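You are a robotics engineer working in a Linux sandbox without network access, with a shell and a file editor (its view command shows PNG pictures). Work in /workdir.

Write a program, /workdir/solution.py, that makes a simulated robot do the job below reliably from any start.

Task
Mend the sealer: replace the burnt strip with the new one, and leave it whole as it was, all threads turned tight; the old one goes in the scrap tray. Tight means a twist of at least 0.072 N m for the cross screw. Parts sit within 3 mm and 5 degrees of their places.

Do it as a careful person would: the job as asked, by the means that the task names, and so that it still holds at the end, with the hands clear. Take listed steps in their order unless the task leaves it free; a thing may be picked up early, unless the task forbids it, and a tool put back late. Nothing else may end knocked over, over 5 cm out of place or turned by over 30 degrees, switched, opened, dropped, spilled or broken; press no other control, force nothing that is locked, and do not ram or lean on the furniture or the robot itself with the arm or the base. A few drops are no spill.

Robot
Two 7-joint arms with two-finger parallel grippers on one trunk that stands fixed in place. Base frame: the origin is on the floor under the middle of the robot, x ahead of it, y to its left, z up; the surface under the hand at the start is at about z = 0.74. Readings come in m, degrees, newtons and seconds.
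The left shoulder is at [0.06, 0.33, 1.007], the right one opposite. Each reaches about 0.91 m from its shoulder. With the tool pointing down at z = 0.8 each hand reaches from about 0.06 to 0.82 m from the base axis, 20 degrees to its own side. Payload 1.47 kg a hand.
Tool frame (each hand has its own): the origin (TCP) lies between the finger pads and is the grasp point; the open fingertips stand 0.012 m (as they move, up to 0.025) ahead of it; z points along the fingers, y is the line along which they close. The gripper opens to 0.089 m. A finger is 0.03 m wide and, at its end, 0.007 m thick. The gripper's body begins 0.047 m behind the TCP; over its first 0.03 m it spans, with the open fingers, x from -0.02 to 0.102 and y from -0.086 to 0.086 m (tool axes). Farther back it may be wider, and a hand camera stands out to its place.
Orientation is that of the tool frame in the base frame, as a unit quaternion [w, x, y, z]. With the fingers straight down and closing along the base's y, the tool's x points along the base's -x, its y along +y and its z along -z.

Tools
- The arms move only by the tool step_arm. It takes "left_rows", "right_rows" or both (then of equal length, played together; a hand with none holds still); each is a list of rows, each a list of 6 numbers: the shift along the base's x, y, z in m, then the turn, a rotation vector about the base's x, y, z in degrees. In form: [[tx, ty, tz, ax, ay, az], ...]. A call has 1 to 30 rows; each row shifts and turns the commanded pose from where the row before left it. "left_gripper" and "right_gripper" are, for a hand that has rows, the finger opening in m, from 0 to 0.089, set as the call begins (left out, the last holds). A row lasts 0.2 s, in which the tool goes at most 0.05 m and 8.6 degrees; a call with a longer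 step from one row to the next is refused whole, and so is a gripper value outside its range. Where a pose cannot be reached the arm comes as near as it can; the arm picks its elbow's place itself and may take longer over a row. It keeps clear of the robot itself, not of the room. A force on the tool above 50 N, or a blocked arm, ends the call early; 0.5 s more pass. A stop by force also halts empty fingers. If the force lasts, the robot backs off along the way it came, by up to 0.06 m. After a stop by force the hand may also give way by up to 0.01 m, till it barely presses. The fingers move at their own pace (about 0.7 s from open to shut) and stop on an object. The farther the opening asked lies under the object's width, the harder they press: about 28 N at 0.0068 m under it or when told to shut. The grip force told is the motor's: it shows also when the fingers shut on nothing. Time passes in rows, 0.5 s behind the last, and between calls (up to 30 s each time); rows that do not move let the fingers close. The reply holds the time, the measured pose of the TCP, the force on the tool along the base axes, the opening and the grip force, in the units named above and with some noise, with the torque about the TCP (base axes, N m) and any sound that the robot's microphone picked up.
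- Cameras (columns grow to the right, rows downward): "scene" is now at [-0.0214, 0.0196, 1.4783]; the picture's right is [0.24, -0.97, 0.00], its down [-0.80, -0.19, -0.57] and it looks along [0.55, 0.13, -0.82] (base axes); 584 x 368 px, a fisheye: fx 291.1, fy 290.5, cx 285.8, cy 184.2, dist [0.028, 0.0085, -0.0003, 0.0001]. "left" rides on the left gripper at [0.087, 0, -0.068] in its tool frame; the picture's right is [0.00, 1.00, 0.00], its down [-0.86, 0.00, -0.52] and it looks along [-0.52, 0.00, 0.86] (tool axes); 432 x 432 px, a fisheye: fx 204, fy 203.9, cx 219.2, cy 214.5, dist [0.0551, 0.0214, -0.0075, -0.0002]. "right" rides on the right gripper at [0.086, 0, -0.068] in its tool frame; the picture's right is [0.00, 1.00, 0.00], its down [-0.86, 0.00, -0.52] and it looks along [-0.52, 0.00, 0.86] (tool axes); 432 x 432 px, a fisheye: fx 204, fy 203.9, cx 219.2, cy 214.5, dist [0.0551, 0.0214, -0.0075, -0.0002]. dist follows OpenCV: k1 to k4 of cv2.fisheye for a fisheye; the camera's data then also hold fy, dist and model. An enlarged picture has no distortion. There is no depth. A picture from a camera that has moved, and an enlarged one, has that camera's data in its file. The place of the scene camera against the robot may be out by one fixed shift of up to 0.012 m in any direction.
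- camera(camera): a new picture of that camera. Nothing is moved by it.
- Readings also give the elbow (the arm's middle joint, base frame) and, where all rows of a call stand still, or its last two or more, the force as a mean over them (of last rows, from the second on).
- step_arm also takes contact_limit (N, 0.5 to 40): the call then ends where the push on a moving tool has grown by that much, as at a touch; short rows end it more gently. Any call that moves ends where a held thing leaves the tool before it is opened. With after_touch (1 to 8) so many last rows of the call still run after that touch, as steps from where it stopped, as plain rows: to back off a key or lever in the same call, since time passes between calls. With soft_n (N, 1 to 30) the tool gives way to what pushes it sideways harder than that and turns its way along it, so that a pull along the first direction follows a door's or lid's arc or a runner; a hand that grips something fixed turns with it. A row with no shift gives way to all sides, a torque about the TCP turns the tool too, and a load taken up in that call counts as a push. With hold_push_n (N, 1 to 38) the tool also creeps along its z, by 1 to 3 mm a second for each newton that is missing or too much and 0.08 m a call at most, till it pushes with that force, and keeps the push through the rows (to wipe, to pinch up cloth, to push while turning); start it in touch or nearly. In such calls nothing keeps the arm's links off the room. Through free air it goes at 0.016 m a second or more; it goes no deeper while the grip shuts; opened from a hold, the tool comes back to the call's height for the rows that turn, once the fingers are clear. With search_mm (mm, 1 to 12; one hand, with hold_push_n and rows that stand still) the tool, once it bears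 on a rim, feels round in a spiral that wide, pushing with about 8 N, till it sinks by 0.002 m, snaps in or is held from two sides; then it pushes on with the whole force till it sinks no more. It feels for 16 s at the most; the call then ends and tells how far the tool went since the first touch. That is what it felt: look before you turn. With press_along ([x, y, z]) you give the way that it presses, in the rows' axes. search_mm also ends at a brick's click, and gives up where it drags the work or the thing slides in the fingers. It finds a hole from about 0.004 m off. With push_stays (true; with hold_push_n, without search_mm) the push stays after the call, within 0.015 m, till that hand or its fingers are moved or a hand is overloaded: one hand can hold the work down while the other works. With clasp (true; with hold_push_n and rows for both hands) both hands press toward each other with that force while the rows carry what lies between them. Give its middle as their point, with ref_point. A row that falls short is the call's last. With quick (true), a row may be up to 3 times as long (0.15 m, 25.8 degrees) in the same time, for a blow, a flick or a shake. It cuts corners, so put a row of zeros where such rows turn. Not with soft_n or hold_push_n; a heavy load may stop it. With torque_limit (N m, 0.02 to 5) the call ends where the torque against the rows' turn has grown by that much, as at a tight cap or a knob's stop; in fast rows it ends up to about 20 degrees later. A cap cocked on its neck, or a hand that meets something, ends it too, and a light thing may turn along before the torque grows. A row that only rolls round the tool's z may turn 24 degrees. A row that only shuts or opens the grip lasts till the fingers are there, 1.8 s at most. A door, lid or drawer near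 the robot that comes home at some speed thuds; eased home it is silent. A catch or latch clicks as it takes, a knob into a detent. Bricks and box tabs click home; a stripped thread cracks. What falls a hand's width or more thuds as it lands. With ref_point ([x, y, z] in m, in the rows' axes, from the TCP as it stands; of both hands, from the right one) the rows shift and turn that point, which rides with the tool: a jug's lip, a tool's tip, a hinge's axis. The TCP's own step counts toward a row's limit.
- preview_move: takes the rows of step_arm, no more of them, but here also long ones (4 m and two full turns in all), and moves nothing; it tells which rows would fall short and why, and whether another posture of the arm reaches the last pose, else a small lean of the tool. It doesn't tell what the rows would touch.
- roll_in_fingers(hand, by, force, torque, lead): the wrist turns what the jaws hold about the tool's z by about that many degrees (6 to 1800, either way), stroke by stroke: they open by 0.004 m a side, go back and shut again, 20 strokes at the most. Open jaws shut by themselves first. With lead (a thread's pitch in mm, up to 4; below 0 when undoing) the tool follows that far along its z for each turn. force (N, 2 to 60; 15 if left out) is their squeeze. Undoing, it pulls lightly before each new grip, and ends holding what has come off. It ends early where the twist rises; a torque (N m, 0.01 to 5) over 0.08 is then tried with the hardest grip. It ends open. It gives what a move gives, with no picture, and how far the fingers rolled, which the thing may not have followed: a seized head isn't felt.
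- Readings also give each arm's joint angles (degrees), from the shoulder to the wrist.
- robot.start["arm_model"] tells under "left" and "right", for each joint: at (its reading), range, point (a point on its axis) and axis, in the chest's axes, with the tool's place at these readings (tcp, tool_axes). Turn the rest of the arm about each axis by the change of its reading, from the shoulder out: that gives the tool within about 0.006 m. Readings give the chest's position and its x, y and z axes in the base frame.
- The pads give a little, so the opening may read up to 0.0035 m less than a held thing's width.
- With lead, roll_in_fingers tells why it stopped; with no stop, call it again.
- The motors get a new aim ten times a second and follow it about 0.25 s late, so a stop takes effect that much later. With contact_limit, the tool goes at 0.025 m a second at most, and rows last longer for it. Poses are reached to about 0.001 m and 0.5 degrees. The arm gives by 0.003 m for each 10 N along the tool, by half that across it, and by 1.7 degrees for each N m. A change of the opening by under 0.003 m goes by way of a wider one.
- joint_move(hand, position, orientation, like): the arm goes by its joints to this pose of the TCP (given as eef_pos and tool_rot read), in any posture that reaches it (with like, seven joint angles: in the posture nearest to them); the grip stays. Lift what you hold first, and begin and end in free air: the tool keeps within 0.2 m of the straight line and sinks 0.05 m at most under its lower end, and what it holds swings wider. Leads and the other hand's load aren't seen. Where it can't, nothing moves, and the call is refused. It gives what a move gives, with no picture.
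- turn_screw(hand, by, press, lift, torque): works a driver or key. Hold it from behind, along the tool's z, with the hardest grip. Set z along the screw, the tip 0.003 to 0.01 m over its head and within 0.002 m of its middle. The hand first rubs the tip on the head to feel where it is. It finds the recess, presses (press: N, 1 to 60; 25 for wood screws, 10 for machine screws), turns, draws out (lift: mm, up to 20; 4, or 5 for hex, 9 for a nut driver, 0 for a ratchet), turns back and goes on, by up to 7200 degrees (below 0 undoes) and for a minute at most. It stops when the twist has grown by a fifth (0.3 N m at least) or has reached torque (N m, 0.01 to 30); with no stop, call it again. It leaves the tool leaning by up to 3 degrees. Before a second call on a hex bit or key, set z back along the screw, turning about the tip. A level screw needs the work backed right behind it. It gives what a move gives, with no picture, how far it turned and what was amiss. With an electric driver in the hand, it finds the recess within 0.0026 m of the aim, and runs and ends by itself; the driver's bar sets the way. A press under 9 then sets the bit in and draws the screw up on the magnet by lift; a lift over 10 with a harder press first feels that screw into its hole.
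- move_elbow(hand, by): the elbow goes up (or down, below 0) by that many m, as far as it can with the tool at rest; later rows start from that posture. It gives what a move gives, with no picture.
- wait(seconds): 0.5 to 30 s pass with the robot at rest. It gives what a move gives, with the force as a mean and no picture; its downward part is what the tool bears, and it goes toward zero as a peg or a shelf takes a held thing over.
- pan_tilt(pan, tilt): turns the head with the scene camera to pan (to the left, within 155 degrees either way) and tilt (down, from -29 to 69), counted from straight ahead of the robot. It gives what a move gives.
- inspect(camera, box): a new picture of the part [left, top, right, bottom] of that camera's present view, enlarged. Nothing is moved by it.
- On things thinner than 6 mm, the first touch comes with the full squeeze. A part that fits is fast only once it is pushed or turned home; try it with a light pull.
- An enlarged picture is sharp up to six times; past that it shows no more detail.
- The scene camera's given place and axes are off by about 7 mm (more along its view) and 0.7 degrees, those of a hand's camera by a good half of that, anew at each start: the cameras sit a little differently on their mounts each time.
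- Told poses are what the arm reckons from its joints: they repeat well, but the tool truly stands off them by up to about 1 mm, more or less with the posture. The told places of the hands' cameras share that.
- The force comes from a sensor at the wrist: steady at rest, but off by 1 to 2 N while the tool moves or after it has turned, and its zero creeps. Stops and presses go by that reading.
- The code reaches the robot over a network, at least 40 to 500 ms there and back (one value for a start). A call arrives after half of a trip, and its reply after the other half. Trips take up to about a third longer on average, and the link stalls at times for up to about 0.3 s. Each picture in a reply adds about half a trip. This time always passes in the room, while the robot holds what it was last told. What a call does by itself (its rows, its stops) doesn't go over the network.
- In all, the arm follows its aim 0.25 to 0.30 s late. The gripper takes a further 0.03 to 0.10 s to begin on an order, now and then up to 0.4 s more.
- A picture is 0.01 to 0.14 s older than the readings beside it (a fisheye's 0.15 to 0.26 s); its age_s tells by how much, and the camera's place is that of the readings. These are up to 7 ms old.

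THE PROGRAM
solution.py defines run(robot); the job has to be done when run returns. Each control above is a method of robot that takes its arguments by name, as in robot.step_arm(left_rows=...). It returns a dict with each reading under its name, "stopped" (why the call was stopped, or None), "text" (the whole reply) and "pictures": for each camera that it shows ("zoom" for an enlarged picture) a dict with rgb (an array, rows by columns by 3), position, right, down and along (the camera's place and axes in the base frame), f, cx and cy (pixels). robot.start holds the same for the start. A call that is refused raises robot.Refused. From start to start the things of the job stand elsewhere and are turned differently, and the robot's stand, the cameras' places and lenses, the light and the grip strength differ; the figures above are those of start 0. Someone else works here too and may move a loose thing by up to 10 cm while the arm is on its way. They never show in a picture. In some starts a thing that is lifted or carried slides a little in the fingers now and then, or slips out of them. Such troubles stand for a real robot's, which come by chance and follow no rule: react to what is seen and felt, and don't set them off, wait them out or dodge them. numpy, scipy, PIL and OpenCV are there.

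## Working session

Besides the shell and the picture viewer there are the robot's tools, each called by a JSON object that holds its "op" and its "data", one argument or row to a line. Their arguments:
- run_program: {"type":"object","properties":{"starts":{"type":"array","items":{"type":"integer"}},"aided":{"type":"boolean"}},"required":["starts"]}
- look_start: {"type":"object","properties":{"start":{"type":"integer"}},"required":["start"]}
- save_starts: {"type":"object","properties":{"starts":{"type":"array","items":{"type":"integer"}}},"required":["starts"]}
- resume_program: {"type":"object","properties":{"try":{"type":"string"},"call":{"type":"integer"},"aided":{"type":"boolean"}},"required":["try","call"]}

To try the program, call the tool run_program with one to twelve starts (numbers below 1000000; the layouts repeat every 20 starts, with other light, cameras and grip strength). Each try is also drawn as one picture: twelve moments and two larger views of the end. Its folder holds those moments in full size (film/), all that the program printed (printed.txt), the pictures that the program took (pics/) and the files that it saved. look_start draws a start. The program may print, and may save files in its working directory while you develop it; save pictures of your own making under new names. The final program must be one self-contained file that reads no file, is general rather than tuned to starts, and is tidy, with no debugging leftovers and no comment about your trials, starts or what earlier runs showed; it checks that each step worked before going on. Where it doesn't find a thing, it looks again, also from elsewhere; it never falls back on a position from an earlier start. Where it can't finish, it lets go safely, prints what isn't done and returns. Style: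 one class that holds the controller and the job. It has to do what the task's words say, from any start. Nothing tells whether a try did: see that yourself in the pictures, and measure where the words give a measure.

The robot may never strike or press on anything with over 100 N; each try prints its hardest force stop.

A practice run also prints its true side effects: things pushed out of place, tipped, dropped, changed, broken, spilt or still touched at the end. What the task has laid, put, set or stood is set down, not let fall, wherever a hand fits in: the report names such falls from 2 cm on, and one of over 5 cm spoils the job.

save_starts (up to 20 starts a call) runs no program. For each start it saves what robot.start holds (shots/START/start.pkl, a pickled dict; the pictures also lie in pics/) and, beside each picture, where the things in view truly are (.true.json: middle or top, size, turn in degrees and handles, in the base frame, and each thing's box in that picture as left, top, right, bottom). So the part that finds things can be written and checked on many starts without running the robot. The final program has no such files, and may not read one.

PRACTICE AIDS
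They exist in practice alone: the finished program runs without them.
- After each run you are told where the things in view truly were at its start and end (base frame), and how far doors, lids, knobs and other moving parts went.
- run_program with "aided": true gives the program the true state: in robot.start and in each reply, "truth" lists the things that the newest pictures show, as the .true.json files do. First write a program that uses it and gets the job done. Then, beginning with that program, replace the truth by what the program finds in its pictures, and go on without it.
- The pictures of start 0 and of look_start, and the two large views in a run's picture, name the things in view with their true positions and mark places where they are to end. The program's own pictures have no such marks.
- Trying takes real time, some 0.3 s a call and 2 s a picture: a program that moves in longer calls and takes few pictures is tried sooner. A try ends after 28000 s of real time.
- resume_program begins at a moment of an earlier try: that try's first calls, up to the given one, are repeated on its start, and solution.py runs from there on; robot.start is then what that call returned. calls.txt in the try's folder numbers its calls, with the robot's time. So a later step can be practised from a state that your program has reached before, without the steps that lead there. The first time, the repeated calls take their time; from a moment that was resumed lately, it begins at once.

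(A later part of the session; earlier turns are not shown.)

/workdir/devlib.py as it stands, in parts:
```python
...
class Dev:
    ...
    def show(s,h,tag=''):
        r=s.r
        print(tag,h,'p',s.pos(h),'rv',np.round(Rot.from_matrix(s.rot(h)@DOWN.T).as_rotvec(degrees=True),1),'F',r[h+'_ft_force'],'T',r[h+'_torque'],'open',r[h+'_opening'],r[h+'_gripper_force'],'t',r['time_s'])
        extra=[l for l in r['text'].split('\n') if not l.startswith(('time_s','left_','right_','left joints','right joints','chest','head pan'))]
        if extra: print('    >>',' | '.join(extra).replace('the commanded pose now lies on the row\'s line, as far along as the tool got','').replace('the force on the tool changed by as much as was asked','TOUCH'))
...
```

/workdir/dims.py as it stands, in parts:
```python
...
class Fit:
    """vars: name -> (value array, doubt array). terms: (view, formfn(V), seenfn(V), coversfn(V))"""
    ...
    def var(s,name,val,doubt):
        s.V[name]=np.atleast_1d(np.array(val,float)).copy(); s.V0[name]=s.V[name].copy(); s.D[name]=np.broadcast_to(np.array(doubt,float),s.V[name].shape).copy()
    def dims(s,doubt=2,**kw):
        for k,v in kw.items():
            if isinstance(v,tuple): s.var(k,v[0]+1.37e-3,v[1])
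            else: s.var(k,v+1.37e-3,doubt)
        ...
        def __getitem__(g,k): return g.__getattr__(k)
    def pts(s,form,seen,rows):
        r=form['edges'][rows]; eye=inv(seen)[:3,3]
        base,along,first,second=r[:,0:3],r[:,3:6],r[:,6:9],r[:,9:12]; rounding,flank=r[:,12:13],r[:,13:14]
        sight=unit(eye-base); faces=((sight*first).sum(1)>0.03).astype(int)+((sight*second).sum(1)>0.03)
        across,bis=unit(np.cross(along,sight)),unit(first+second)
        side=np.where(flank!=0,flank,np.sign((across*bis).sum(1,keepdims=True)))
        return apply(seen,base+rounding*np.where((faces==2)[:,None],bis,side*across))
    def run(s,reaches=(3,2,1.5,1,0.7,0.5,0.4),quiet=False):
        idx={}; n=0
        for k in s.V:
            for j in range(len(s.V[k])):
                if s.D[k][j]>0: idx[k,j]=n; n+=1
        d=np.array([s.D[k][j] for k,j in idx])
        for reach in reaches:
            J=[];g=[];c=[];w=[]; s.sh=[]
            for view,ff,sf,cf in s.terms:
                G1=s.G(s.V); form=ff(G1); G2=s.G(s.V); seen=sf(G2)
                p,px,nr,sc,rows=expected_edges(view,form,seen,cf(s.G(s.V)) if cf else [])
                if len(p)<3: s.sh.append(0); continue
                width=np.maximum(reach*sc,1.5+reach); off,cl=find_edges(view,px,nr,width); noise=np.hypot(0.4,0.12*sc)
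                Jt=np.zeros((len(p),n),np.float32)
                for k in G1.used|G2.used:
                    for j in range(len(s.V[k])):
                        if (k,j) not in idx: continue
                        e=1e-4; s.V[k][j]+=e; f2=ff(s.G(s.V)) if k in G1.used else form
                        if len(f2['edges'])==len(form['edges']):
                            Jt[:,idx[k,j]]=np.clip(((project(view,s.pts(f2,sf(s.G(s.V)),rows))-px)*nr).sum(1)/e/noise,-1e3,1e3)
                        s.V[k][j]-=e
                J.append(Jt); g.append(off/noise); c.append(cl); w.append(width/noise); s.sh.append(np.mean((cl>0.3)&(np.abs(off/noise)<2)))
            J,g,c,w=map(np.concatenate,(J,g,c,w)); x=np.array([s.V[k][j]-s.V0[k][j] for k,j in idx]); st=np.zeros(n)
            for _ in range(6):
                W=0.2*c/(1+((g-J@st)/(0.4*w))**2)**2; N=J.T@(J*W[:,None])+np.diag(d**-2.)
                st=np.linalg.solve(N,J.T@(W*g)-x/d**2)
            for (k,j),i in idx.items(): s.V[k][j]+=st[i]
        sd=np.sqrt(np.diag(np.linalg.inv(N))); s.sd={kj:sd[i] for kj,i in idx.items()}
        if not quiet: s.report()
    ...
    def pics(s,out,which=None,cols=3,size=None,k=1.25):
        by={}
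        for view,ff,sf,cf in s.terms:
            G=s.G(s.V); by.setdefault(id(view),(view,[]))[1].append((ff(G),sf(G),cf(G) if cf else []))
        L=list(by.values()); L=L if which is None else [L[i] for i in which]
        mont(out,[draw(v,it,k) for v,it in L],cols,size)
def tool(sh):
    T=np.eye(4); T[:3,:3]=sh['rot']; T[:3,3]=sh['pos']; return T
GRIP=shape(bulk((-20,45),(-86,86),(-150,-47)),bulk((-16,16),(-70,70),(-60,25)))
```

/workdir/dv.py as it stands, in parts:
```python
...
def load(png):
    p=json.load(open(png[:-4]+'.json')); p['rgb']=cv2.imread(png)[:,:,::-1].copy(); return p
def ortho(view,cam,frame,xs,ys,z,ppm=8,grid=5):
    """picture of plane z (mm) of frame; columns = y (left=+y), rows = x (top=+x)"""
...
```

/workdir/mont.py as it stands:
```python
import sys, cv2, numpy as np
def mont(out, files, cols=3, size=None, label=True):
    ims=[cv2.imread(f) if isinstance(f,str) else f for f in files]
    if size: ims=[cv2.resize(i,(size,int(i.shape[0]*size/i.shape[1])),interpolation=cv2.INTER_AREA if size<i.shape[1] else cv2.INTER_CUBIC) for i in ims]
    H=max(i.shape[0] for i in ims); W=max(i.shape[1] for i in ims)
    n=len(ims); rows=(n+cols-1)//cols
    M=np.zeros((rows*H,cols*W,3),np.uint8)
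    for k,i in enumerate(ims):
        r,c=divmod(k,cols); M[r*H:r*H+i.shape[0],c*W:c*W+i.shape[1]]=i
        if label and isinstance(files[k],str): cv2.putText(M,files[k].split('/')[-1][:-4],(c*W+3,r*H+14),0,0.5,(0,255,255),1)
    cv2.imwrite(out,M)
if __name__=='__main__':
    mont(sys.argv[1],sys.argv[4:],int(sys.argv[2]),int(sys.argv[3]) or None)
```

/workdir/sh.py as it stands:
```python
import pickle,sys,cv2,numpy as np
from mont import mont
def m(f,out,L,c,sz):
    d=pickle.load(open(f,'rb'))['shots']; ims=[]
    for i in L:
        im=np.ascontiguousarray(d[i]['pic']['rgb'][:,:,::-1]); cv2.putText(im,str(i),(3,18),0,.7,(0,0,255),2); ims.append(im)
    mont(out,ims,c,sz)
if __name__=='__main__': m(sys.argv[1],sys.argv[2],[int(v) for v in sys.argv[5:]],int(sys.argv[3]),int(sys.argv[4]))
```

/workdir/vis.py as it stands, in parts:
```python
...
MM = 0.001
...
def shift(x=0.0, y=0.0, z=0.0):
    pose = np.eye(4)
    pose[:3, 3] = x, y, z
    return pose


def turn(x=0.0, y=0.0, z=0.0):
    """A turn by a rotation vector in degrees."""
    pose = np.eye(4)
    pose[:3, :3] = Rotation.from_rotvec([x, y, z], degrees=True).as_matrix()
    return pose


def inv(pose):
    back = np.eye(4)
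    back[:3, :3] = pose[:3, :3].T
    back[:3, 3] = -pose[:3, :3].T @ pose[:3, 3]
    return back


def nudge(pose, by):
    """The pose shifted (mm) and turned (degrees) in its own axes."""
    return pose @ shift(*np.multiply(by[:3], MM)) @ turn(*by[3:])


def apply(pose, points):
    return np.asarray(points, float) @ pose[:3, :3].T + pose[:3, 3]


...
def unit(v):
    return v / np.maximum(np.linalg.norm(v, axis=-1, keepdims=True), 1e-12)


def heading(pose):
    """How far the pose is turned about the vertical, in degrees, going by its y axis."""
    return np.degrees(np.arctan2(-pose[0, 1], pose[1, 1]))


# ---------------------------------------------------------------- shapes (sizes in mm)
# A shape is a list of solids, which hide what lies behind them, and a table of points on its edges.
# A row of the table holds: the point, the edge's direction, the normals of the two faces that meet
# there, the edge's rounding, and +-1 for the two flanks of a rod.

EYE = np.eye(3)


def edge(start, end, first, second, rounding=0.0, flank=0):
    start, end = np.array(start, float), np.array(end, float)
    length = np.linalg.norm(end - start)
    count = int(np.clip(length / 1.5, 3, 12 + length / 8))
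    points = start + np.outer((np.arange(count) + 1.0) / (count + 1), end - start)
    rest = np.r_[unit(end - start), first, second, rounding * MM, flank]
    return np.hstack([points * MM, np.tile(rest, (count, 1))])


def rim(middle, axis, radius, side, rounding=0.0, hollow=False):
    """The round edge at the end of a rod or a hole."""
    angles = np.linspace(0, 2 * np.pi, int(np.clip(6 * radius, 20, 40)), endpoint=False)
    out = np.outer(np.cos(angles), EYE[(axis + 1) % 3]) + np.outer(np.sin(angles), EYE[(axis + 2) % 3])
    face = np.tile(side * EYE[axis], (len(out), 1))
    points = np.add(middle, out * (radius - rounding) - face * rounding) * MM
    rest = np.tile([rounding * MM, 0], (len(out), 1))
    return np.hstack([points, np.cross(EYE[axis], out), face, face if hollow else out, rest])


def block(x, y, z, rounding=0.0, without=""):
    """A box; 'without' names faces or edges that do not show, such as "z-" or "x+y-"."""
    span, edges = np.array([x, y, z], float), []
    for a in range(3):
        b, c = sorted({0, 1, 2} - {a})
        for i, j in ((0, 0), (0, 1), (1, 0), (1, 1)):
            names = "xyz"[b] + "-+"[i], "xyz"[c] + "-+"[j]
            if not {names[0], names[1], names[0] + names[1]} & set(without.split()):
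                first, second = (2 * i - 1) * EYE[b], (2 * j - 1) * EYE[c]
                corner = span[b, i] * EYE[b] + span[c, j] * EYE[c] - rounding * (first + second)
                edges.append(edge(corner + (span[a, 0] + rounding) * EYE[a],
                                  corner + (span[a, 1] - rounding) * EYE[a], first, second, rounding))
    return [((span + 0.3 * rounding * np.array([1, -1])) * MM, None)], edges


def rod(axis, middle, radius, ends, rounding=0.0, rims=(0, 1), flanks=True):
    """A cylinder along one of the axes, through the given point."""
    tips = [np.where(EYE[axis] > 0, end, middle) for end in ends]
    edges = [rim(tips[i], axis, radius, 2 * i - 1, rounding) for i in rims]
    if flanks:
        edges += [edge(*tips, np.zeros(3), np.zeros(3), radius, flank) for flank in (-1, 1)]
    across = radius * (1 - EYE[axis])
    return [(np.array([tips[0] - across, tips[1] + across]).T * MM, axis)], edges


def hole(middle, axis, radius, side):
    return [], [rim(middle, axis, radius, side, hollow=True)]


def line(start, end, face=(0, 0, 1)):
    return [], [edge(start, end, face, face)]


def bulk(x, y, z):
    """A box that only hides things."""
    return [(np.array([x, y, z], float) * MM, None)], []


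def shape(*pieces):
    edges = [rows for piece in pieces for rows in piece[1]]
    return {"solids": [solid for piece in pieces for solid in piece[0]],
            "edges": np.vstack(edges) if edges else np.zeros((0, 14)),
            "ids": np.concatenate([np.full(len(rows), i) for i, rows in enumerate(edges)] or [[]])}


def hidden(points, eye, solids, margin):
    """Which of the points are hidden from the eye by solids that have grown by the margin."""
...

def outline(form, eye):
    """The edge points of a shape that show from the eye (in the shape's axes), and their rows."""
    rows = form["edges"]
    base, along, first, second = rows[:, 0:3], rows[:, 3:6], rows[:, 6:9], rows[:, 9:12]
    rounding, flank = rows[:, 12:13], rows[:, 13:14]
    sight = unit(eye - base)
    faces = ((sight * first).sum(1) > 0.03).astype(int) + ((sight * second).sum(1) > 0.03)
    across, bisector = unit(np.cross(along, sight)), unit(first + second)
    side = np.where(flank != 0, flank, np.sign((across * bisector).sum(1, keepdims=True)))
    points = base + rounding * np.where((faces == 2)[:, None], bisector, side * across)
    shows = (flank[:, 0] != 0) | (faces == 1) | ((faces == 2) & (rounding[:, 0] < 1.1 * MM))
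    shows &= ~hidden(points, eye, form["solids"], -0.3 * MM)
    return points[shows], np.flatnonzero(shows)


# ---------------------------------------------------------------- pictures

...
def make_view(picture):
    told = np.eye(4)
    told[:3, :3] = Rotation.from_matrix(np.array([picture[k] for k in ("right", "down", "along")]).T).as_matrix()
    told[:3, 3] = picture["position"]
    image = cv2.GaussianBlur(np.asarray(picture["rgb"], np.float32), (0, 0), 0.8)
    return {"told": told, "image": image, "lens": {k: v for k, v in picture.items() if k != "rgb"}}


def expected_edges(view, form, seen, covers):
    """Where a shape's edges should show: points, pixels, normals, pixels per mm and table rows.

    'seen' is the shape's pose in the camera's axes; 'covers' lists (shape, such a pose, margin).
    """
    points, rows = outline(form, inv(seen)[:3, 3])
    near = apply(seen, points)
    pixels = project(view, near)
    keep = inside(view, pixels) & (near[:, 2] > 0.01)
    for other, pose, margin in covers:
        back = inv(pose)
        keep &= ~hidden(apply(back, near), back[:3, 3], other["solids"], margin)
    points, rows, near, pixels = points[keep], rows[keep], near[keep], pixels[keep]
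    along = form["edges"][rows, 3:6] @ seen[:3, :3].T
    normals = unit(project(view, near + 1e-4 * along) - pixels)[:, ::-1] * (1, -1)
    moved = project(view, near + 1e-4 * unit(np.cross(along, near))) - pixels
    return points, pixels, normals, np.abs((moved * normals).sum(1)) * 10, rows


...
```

View /workdir/runs/016_start0/film.png

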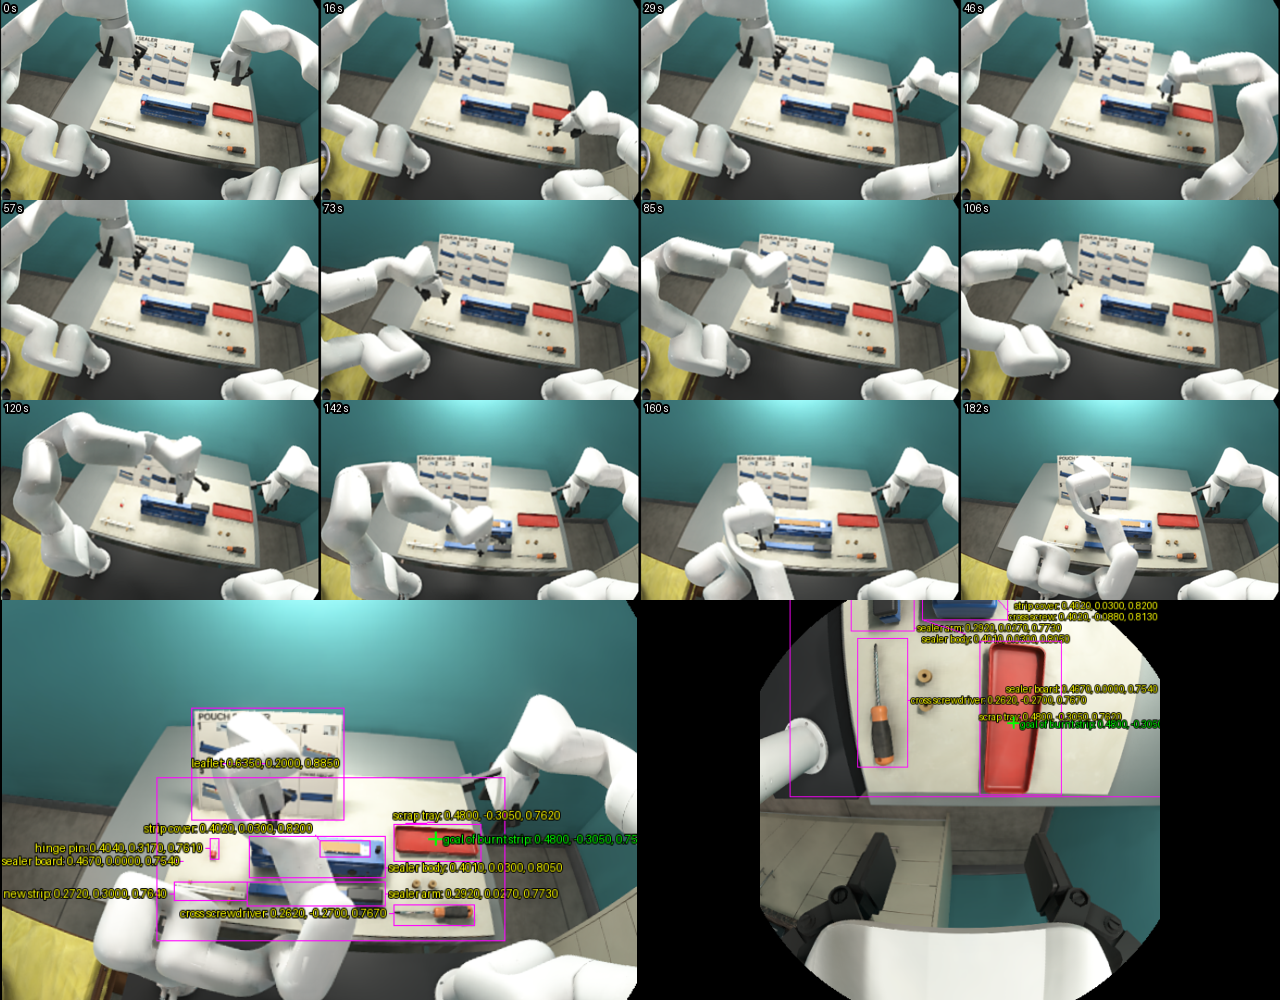

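```bash
cd /workdir
cat > fit2.py <<'EOF'
from dims import *
FORK=[block((s*14,s*19)[::s],(139,165),(0,44),.5,"y+x+ y+x-" ) for s in (-1,1)]
BODY=shape(block((-42,42),(-170,170),(-59,-14),5),block((-34,34),(-166,166),(-14,0),0,"z-"),*FORK,
    block((-19,19),(163.4,169),(0,36.5),.5,"z- x+y- x-y-"),rod(2,(0,-150,0),7,(0,20),rims=(1,)))
def arm(g):
    return shape(block((-g.ax,g.ax),(g.k0,g.k1),(g.kz0,g.kz1),g.kr),block((-g.ax,g.ax),(g.a0,g.k0),(g.az0,g.az1),g.ar),
      block((-g.hx,g.hx),(g.h0,g.h1),(g.hz0,g.hz1),g.hr),hole((-g.ax,152,32),0,g.orad,-1),hole((g.ax,152,32),0,g.orad,1))
def pin(g):
    return shape(rod(0,(0,0,0),g.nr,(g.n0,0),rims=(1,)),rod(0,(0,0,0),g.nr2,(g.n00,g.n0),rims=(0,),flanks=False),rod(0,(0,0,0),g.sr,(0,g.s1),rims=()),rod(0,(0,0,0),g.sr2,(g.s1,g.s2),rims=(1,),flanks=False))
F=Fit()
F.dims(ax=13,k0=141,k1=163,kz0=21,kz1=43,kr=(.5,.2),a0=-168,az0=21,az1=43,ar=(1.5,1),hx=17,h0=-168,h1=(-78,4),hz0=43,hz1=59,hr=(4,1),orad=3.6,
   nr=9,n0=-16,nr2=7,n00=-18,sr=3,s1=42,sr2=2,s2=44)
S=pickle.load(open('runs/010_start0/shots.pkl','rb'))['shots']; S2=pickle.load(open('runs/016_start0/shots.pkl','rb'))['shots']
B=shift(.402,.03,.814)
F.var('eye',[0]*6,[4,4,4,.4,.4,.4]); F.var('B',[0]*6,[1,1,.3,.05,.05,.1]); F.var('pinB',[0]*6,[1,.3,.3,0,1,1]); F.var('armB',[0]*6,[.7,.2,.2,.1,.1,.3])
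def cam(v,g): return inv(nudge(v['told'],g.eye))
def add(sh,name,forms):
    v=make_view(sh['pic']); T=tool(sh)
    if name not in F.V: F.var(name,[0]*6,[.3,.3,.3,.03,.03,.03])
    pl=[(f,lambda g,p=p:cam(v,g)@nudge(B,g[name])@inv(B)@p(g)) for f,p in forms]
    for k,(f,p) in enumerate(pl):
        F.terms.append((v,f,p,lambda g,k=k:[(GRIP,inv(v['told'])@T,0.004)]+[(f2(g),p2(g),-0.0003) for j,(f2,p2) in enumerate(pl) if j!=k]))
bp=lambda g:nudge(B,g.B)
for i in range(10): add(S[i],f'_v{i//2}',[(lambda g:BODY,bp),(arm,lambda g:nudge(bp(g),g.armB)),(pin,lambda g:nudge(bp(g)@shift(-.019,.152,.032),g.pinB))])
if __name__=='__main__':
    D=dict(F.D)
    for k in F.D:
        if len(F.D[k])==1: F.D[k]=F.D[k]*0
    F.run((5,4,3,2,1.5),1); F.D=D; F.run((2,1.5,1),1)
    F.var('armP',[0]*6,[2,2,1,1,1,1]); F.var('pinP',[0]*6,[2,2,1,0,2,3]); F.var('pinH',[0]*6,[1,1,1,0,2,2])
    for i in (68,69,72,73,74,75,76,77): add(S2[i],f'_w{i//2}',[(arm,lambda g:nudge(shift(.292,.03,.752-.016),g.armP))])
    for i in (54,56,58,60): add(S2[i],f'_w{i//2}',[(pin,lambda g:nudge(shift(.404,.317,.761)@turn(z=2)@shift(-.013),g.pinP))])
    F.run()
    F.pics('v/a.png',[1,5,7,9,11,13,15,17,18,19,20,21],4,400); pickle.dump(F.V,open('fit2.pkl','wb'))
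EOF
time python3 fit2.py
```

```text
ax=12.81(0.04) k0=141.15(0.11) k1=163.11(0.12) kz0=20.23(0.30) kz1=42.91(0.18) kr=0.43(0.13) a0=-169.39(0.18) az0=19.11(0.26) az1=44.18(0.23) ar=2.67(0.16) hx=16.90(0.08) h0=-168.00(0.19) h1=-78.01(0.23) hz0=44.59(0.37) hz1=58.43(0.43) hr=5.52(0.46) orad=3.31(0.10) nr=9.08(0.04) n0=-16.00(2.00) nr2=6.89(0.11) n00=-17.28(0.09) sr=3.04(0.05) s1=42.00(2.00) sr2=0.70(0.22) s2=45.51(0.12)
eye [ 0.2  -2.92  0.64 -0.24 -0.08  0.76] sd [0.19 0.25 0.3  0.05 0.05 0.05]
B [-0.42  0.17 -0.03  0.01 -0.02  0.03] sd [0.15 0.15 0.28 0.04 0.04 0.06]
pinB [-1.78  0.14 -0.31  0.   -0.4   0.15] sd [0.1  0.08 0.15 0.   0.46 0.28]
armB [-0.12  0.13  0.01  0.06  0.05 -0.06] sd [0.09 0.12 0.16 0.06 0.09 0.02]
armP [ 0.13 -0.32 -0.07  0.27 -0.28  0.19] sd [0.34 0.23 0.42 0.12 0.27 0.08]
pinP [-1.69  0.13  0.49  0.    0.2   0.17] sd [0.26 0.19 0.56 0.   0.44 0.14]
pinH [0. 0. 0. 0. 0. 0.] sd [1. 1. 1. 0. 2. 2.]
share [0.68 0.86 0.49 0.83 0.7  0.91 0.75 0.81 0.17 0.66 0.77 0.   0.71 0.74 0.35 0.67 0.55 0.82 0.79 0.8  0.   0.56 0.96 0.   0.69 0.67 0.67 0.78 0.77 0.87 0.96 0.81 0.76 0.96 0.73 0.89 0.77 0.6  0.95
 0.57 0.   0.58]
real	0m13.391s
user	0m15.395s
sys	0m0.291s
```

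View /workdir/v/a.png

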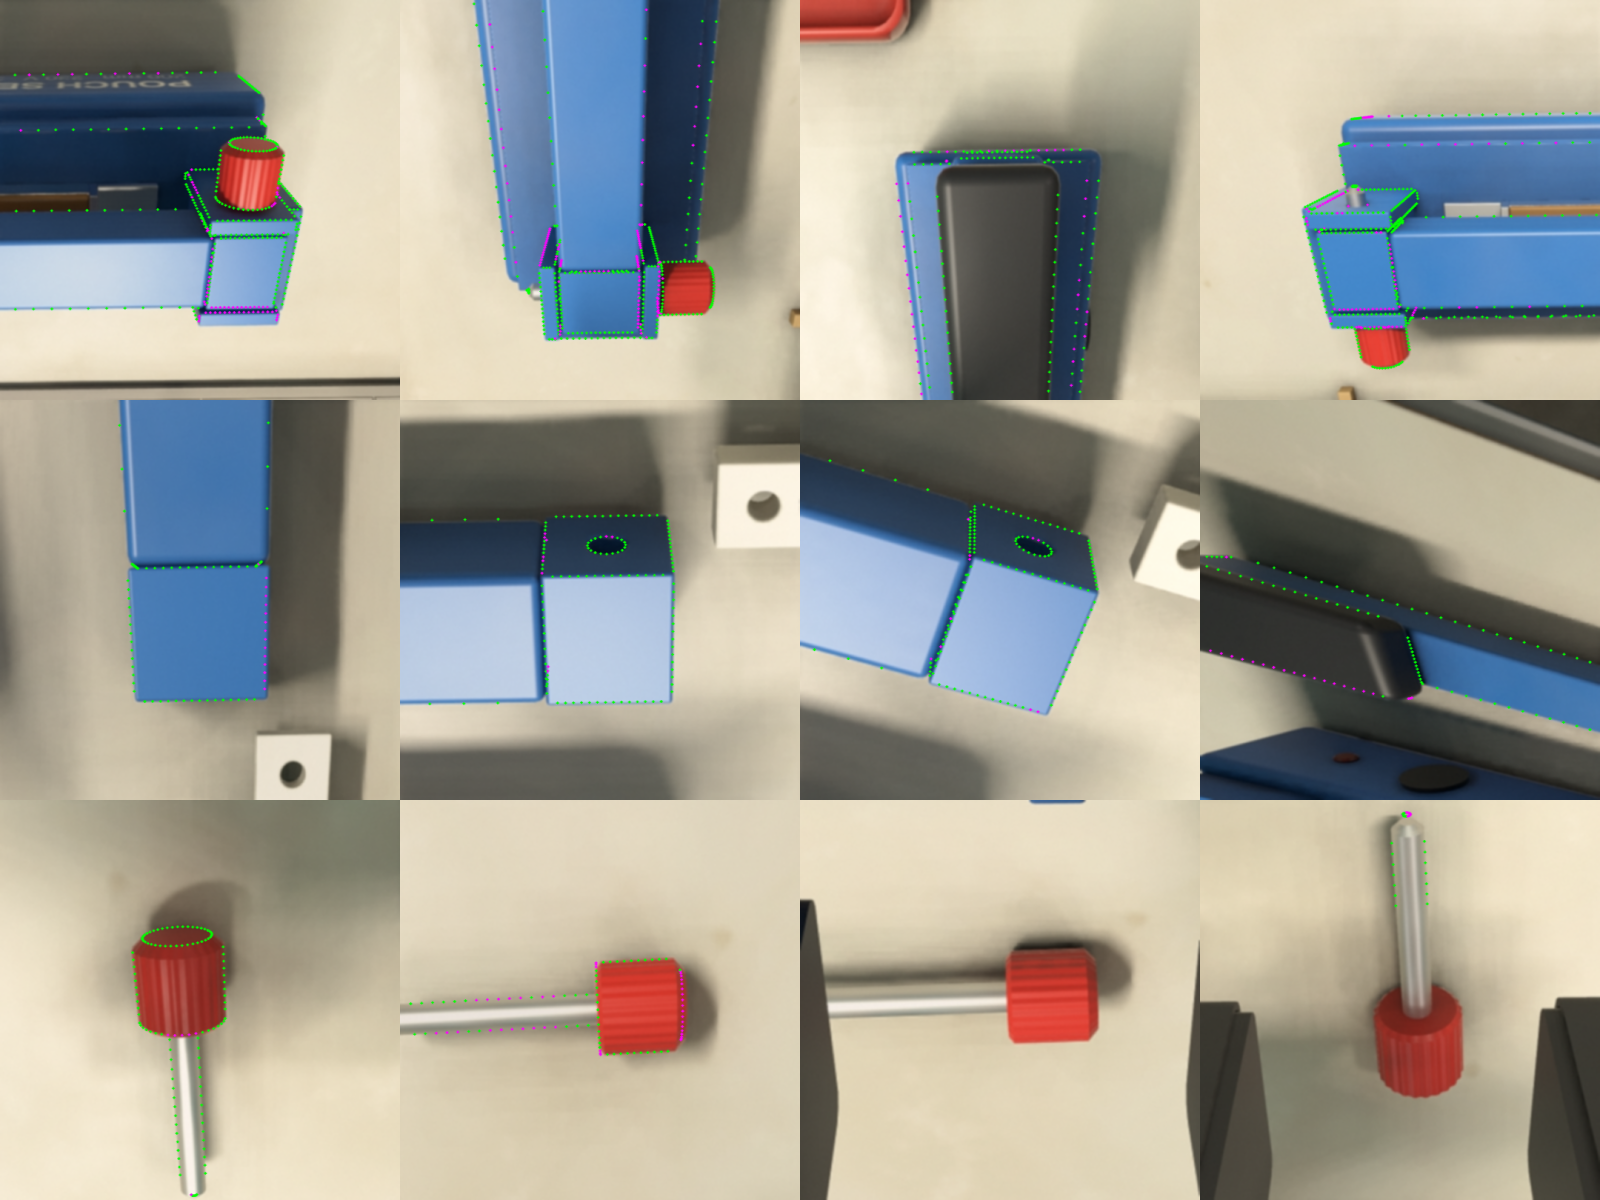

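```bash
cd /workdir && python3 - <<'EOF'
from dims import *
S=pickle.load(open('runs/016_start0/shots.pkl','rb'))['shots']
eyeR=[2.74,.04,-4.87,-.11,-.28,.15]
ims=[]
for i in (22,26,30):
    v=make_view(S[i]['pic']); v['image']=255*(v['image']/255)**0.5
    im=np.ascontiguousarray(v['image'][:,:,::-1]).astype(np.uint8); ims.append(cv2.resize(im,None,fx=1.2,fy=1.2)); print(S[i]['w'])
v=make_view(S[5]['pic']); cam=nudge(v['told'],eyeR)
fr=shift(.262,-.32,.767)
for i in (1,5,10,14):
    v=make_view(S[i]['pic']); ims.append(ortho(v,nudge(v['told'],eyeR),fr,(-20,20),(-60,60),0,6,5))
for i in (2,11):
    v=make_view(S[i]['pic']); ims.append(ortho(v,nudge(v['told'],eyeR),shift(.262,-.2,.760),(-20,20),(-60,60),0,6,5))
mont('v/a.png',ims[:3],3); mont('v/b.png',ims[3:],2)
mont('v/a.png',[cv2.imread('v/a.png'),cv2.imread('v/b.png')],1)
EOF
```

```text
0.0889
0.0448
0.0148
```

View /workdir/v/a.png

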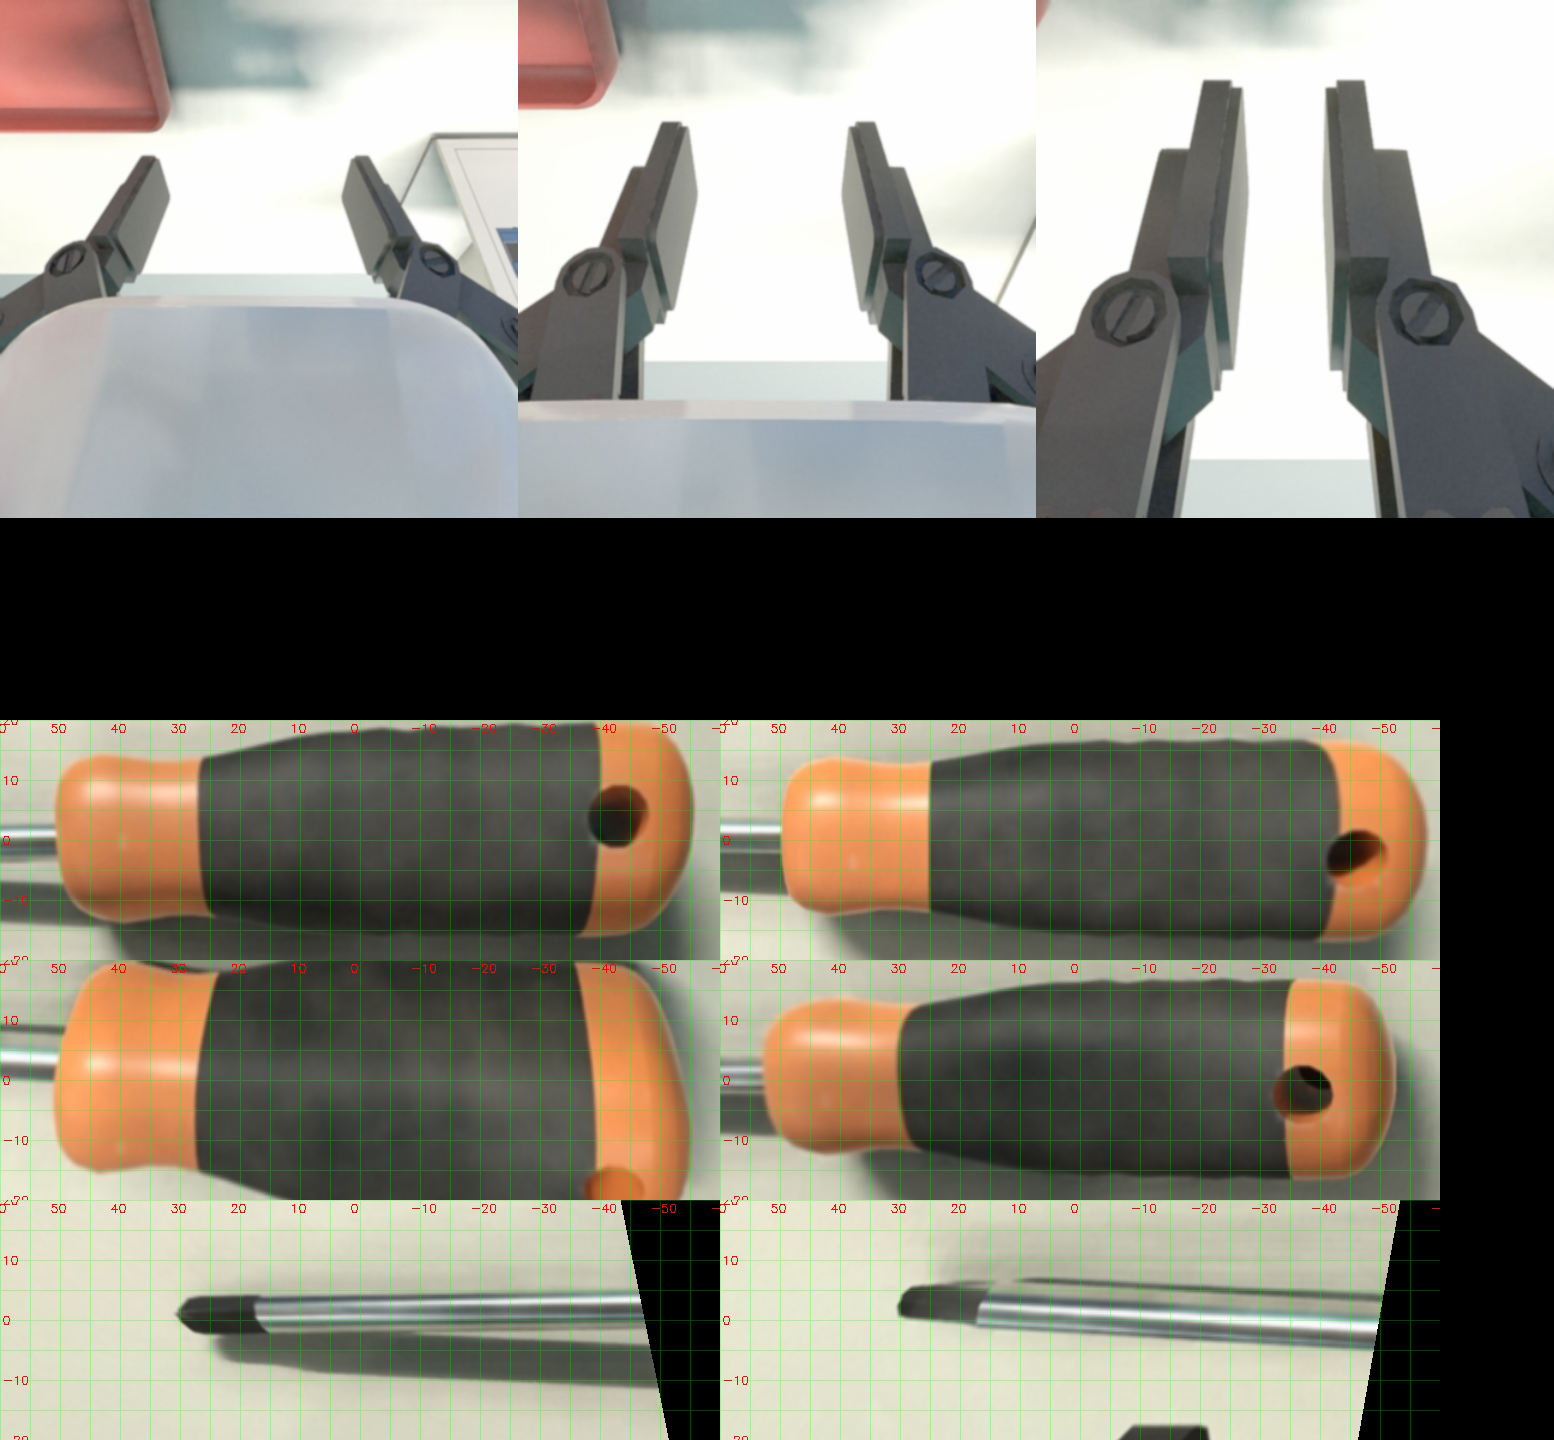

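```bash
cd /workdir && python3 - <<'EOF'
s=open('vis.py').read()
a=s.index('# A shape is a list of solids'); b=s.index('def block(')
s=s[:a]+'''# A shape is a list of solids, which hide what lies behind them, and a table of points on its edges.
# A row of the table holds: the point, the edge's direction, the normals of the two faces that meet
# there, the edge's rounding, +-1 for the two flanks of a turned part, and such a flank's slope.

EYE = np.eye(3)


def edge(start, end, first, second, rounding=0.0, flank=0, slope=0.0):
    start, end = np.array(start, float), np.array(end, float)
    length = np.linalg.norm(end - start)
    count = int(np.clip(length / 1.5, 3, 12 + length / 8))
    steps = (np.arange(count) + 1.0) / (count + 1)
    rows = np.tile(np.r_[start * MM, unit(end - start), first, second, rounding * MM, flank, slope], (count, 1))
    rows[:, :3] += np.outer(steps, end - start) * MM
    rows[:, 12] += steps * length * slope * MM
    return rows


def rim(middle, axis, radius, first, second):
    """A round edge; its faces' normals are given as (along the axis, outward)."""
    angles = np.linspace(0, 2 * np.pi, int(np.clip(6 * radius, 20, 40)), endpoint=False)
    out = np.outer(np.cos(angles), EYE[(axis + 1) % 3]) + np.outer(np.sin(angles), EYE[(axis + 2) % 3])
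    faces = [along * EYE[axis] + outward * out for along, outward in (first, second)]
    return np.hstack([np.add(middle, out * radius) * MM, np.cross(EYE[axis], out), *faces, 0 * out])


'''+s[b:]
a=s.index('def rod('); b=s.index('def line(')
s=s[:a]+'''def lathe(axis, middle, profile, rims=(), flanks=None):
    """A turned part: (place along the axis, radius) pairs, and which corners and stretches show."""
    profile = np.array(profile, float)
    places = np.add(middle, np.outer(profile[:, 0], EYE[axis]))
    steps = np.diff(profile, axis=0)
    normals = np.vstack([(-1, 0), unit(steps[:, ::-1] * (-1, 1)), (1, 0)])
    solids, edges = [], [rim(places[i], axis, profile[i, 1], normals[i], normals[i + 1]) for i in rims]
    for i in np.flatnonzero(steps[:, 0] > 0):
        across = profile[i:i + 2, 1].min() * (1 - EYE[axis])
        solids.append((np.array([places[i] - across, places[i + 1] + across]).T * MM, axis))
        if flanks is None or i in flanks:
            edges += [edge(*places[i:i + 2], np.zeros(3), np.zeros(3), profile[i, 1], side, steps[i, 1] / steps[i, 0])
                      for side in (-1, 1)]
    return solids, edges


def hole(middle, axis, radius, side):
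    return [], [rim(middle, axis, radius, (side, 0), (side, 0))]


'''+s[b:]
s=s.replace('''np.zeros((0, 14)),
            "ids": np.concatenate([np.full(len(rows), i) for i, rows in enumerate(edges)] or [[]])}''','''np.zeros((0, 15))}''')
a=s.index('def outline('); b=s.index('# ---------------------------------------------------------------- pictures')
s=s[:a]+'''def contour(rows, eye):
    """Where rows of an edge table lie and run as seen from the eye, and whether they face it."""
    base, along, first, second, rounding, flank, slope = np.split(rows, [3, 6, 9, 12, 13, 14], axis=1)
    sight = unit(eye - base)
    faces = (dot(sight, first) > 0.03).astype(int) + (dot(sight, second) > 0.03)
    across, bisector = unit(np.cross(along, sight)), unit(first + second)
    toward = np.cross(across, along)
    lean = np.clip(slope * dot(sight, along) / np.maximum(dot(sight, toward), 1e-6), -1, 1)
    side = np.where(flank != 0, flank, np.sign(dot(across, bisector)))
    out = np.where(faces == 2, bisector, side * across * np.sqrt(1 - lean ** 2) + toward * lean)
    shows = ((flank != 0) & (np.abs(lean) < 0.9)) | (faces == 1) | ((faces == 2) & (rounding < 1.1 * MM))
    return base + rounding * out, unit(along + slope * out), shows[:, 0]


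def outline(form, eye):
    """The edge points of a shape that show from the eye (in the shape's axes): places, directions, rows."""
    points, directions, shows = contour(form["edges"], eye)
    shows &= ~hidden(points, eye, form["solids"], -0.3 * MM)
    return points[shows], directions[shows], np.flatnonzero(shows)


'''+s[b:]
s=s.replace('''def heading(''','''def dot(a, b):
    return (a * b).sum(-1, keepdims=True)


def heading(''')
s=s.replace("points, rows = outline(form, inv(seen)[:3, 3])","points, along, rows = outline(form, inv(seen)[:3, 3])")
s=s.replace('''    along = form["edges"][rows, 3:6] @ seen[:3, :3].T''','''    along = along[keep] @ seen[:3, :3].T''')
open('vis.py','w').write(s)
s=open('dims.py').read()
a=s.index('    def pts('); b=s.index('    def run(')
s=s[:a]+"    def pts(s,form,seen,rows): return apply(seen,contour(form['edges'][rows],inv(seen)[:3,3])[0])\n"+s[b:]
s=s[:s.index('GRIP=')]+'''def tips(w): return -29.9+55*np.cos(np.arcsin((w/2-9)/55))
def GRIPW(w):
    w*=1000; t=tips(w); P=[bulk((-36,36),(-52,52),(-170,-47))]
    for s in (-1,1):
        P+=[bulk((-16,16),sorted((s*w/2,s*(w/2+7))),(t-45,t)),bulk((-16,16),sorted((s*(w/2+3),s*(w/2+12))),(t-45,t-14)),bulk((-17,17),sorted((s*(w/2+3),s*(w/2+26))),(t-75,t-42)),bulk((-17,17),sorted((s*(w/4+10),s*(w/2+45))),(-70,t-58))]
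    return shape(*P)
EYES={'right':[2.74,.04,-4.87,-.11,-.28,.15],'left':[0.2,-2.92,0.64,-0.24,-0.08,0.76]}
def adder(F):
    def add(sh,name,forms,sd=1):
        v=make_view(sh['pic']); T=tool(sh); c=inv(nudge(v['told'],EYES[sh['hand']])); G=GRIPW(sh['w'])
        if name not in F.V: F.var(name,[0]*6,np.array([.3,.3,.3,.03,.03,.03])*sd)
        pl=[(f,lambda g,p=p:c@nudge(T,g[name])@inv(T)@p(g)) for f,p in forms]
        for k,(f,p) in enumerate(pl):
            F.terms.append((v,f,p,lambda g,k=k:[(G,c@T,0.001)]+[(f2(g),p2(g),-0.0003) for j,(f2,p2) in enumerate(pl) if j!=k]))
    return add
def staged(F,first=(5,4,3,2,1.5)):
    D=dict(F.D)
    for k in F.D:
        if len(F.D[k])==1: F.D[k]=F.D[k]*0
    F.run(first,1); F.D=D; F.run()
'''
open('dims.py','w').write(s)
EOF
cat > fit3.py <<'EOF'
from dims import *
S=pickle.load(open('runs/016_start0/shots.pkl','rb'))['shots']
def driver(g):
    return shape(lathe(1,(0,0,0),[(-52,10),(g.c0,g.r0),(-5,g.r1),(10,g.r2),(g.c1,g.r3),(31,g.r4),(42,g.r5),(47,g.r6),(g.e,g.r7)],rims=(1,4),flanks=(1,2,3,5,6,7)),
      lathe(1,(0,0,0),[(g.e,g.sr),(g.t0,g.sr),(g.t1,g.tr),(g.t2,.4)],rims=(1,)))
def holder(g): return shape(lathe(2,(0,0,0),[(-16,g.hr),(0,g.hr)],rims=(0,1)),hole((0,0,0),2,g.ho,1),hole((0,0,-g.hd),2,g.hi,1))
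def tray(g): return shape(block((-g.tx,g.tx),(-g.ty,g.ty),(-40,0),0,"z- x+y+ x+y- x-y+ x-y-"))
def fingers(g,w):
    w*=1000; t=tips(w)+g.ft
    return shape(*[b for s in (-1,1) for b in (block((-g.px,g.px),sorted((s*(w/2+g.p0),s*(w/2+g.p1))),(t-35,t-g.pz),0,"z-"),block((-g.fx,g.fx),sorted((s*(w/2+g.p1),s*(w/2+g.f1))),(t-35,t),0,"z-"))])
F=Fit(); add=adder(F)
F.dims(c0=-38,r0=16.5,r1=16,r2=15.3,c1=26.5,r3=12,r4=11.8,r5=12.8,r6=11.5,e=50.5,r7=7,sr=3,t0=137,t1=147,tr=2.8,t2=150,hr=10,ho=4,hd=1,hi=3,tx=42.5,ty=125)
F.var('drv',[0]*6,[2,0,3,3,0,2]); F.var('h1',[0]*6,[3,3,.3,0,0,0]); F.var('h2',[0]*6,[3,3,.3,0,0,0]); F.var('tray',[0]*6,[2,2,.3,0,0,1])
DR=(driver,lambda g:nudge(shift(.262,-.32,.767)@turn(x=-2),g.drv)); H1=(holder,lambda g:nudge(shift(.342,-.23,.768),g.h1)); H2=(holder,lambda g:nudge(shift(.342,-.275,.768),g.h2))
for i,n in ((1,0),(2,0),(5,1),(6,1),(10,2),(11,2),(14,3),(15,3)): add(S[i],f'_v{n}',[DR])
for i,n in ((3,0),(7,1),(12,2),(16,3)): add(S[i],f'_v{n}',[H1,H2])
for i in (18,20): add(S[i],f'_t{i}',[(tray,lambda g:nudge(shift(.48,-.305,.772),g.tray))])
F.dims(1,ft=0,px=14,p0=0,p1=1.8,pz=1,fx=15,f1=6.5); F.var('fing',[0]*6,[0,.5,0,0,0,0])
for i in (22,24,26,28,30):
    v=make_view(S[i]['pic']); c=inv(nudge(v['told'],EYES['right']))@tool(S[i])
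    F.terms.append((v,lambda g,w=S[i]['w']:fingers(g,w),lambda g,c=c:nudge(c,g.fing),None))
staged(F); F.pics('v/a.png',[0,1,2,4,6,7,8,10,12,13,15,17],4,400)
EOF
python3 fit3.py
```

```text
c0=-36.39(0.16) r0=16.15(0.09) r1=16.15(0.08) r2=15.28(0.09) c1=24.88(0.16) r3=12.32(0.11) r4=12.33(0.13) r5=12.94(0.14) r6=12.30(0.23) e=50.05(1.01) r7=6.75(1.75) sr=3.06(0.04) t0=136.65(0.29) t1=149.45(0.71) tr=2.82(0.14) t2=152.76(0.63) hr=10.00(0.02) ho=2.54(0.06) hd=1.00(2.00) hi=3.00(2.00) tx=42.88(0.13) ty=122.82(0.25) ft=-1.80(0.16) px=14.37(0.13) p0=0.12(0.05) p1=0.10(0.04) pz=1.77(0.20) fx=14.52(0.13) f1=7.23(0.07)
drv [ 0.38  0.    0.18 -1.8   0.   -0.42] sd [0.16 0.   0.22 0.08 0.   0.03]
h1 [ 0.46 -0.2   0.1   0.    0.    0.  ] sd [0.17 0.18 0.19 0.   0.   0.  ]
h2 [ 0.39 -0.2   0.09  0.    0.    0.  ] sd [0.17 0.15 0.19 0.   0.   0.  ]
tray [-2.55 -0.98  0.08  0.    0.    0.04] sd [0.26 0.27 0.28 0.   0.   0.09]
fing [ 0.   -0.17  0.    0.    0.    0.  ] sd [0.   0.02 0.   0.   0.   0.  ]
share [0.85 0.97 0.95 0.93 0.65 0.83 0.94 0.91 1.   0.88 0.9  0.91 0.88 0.9  0.85 0.93 0.92 0.81 0.88 0.95 0.95 0.99 0.95]
```

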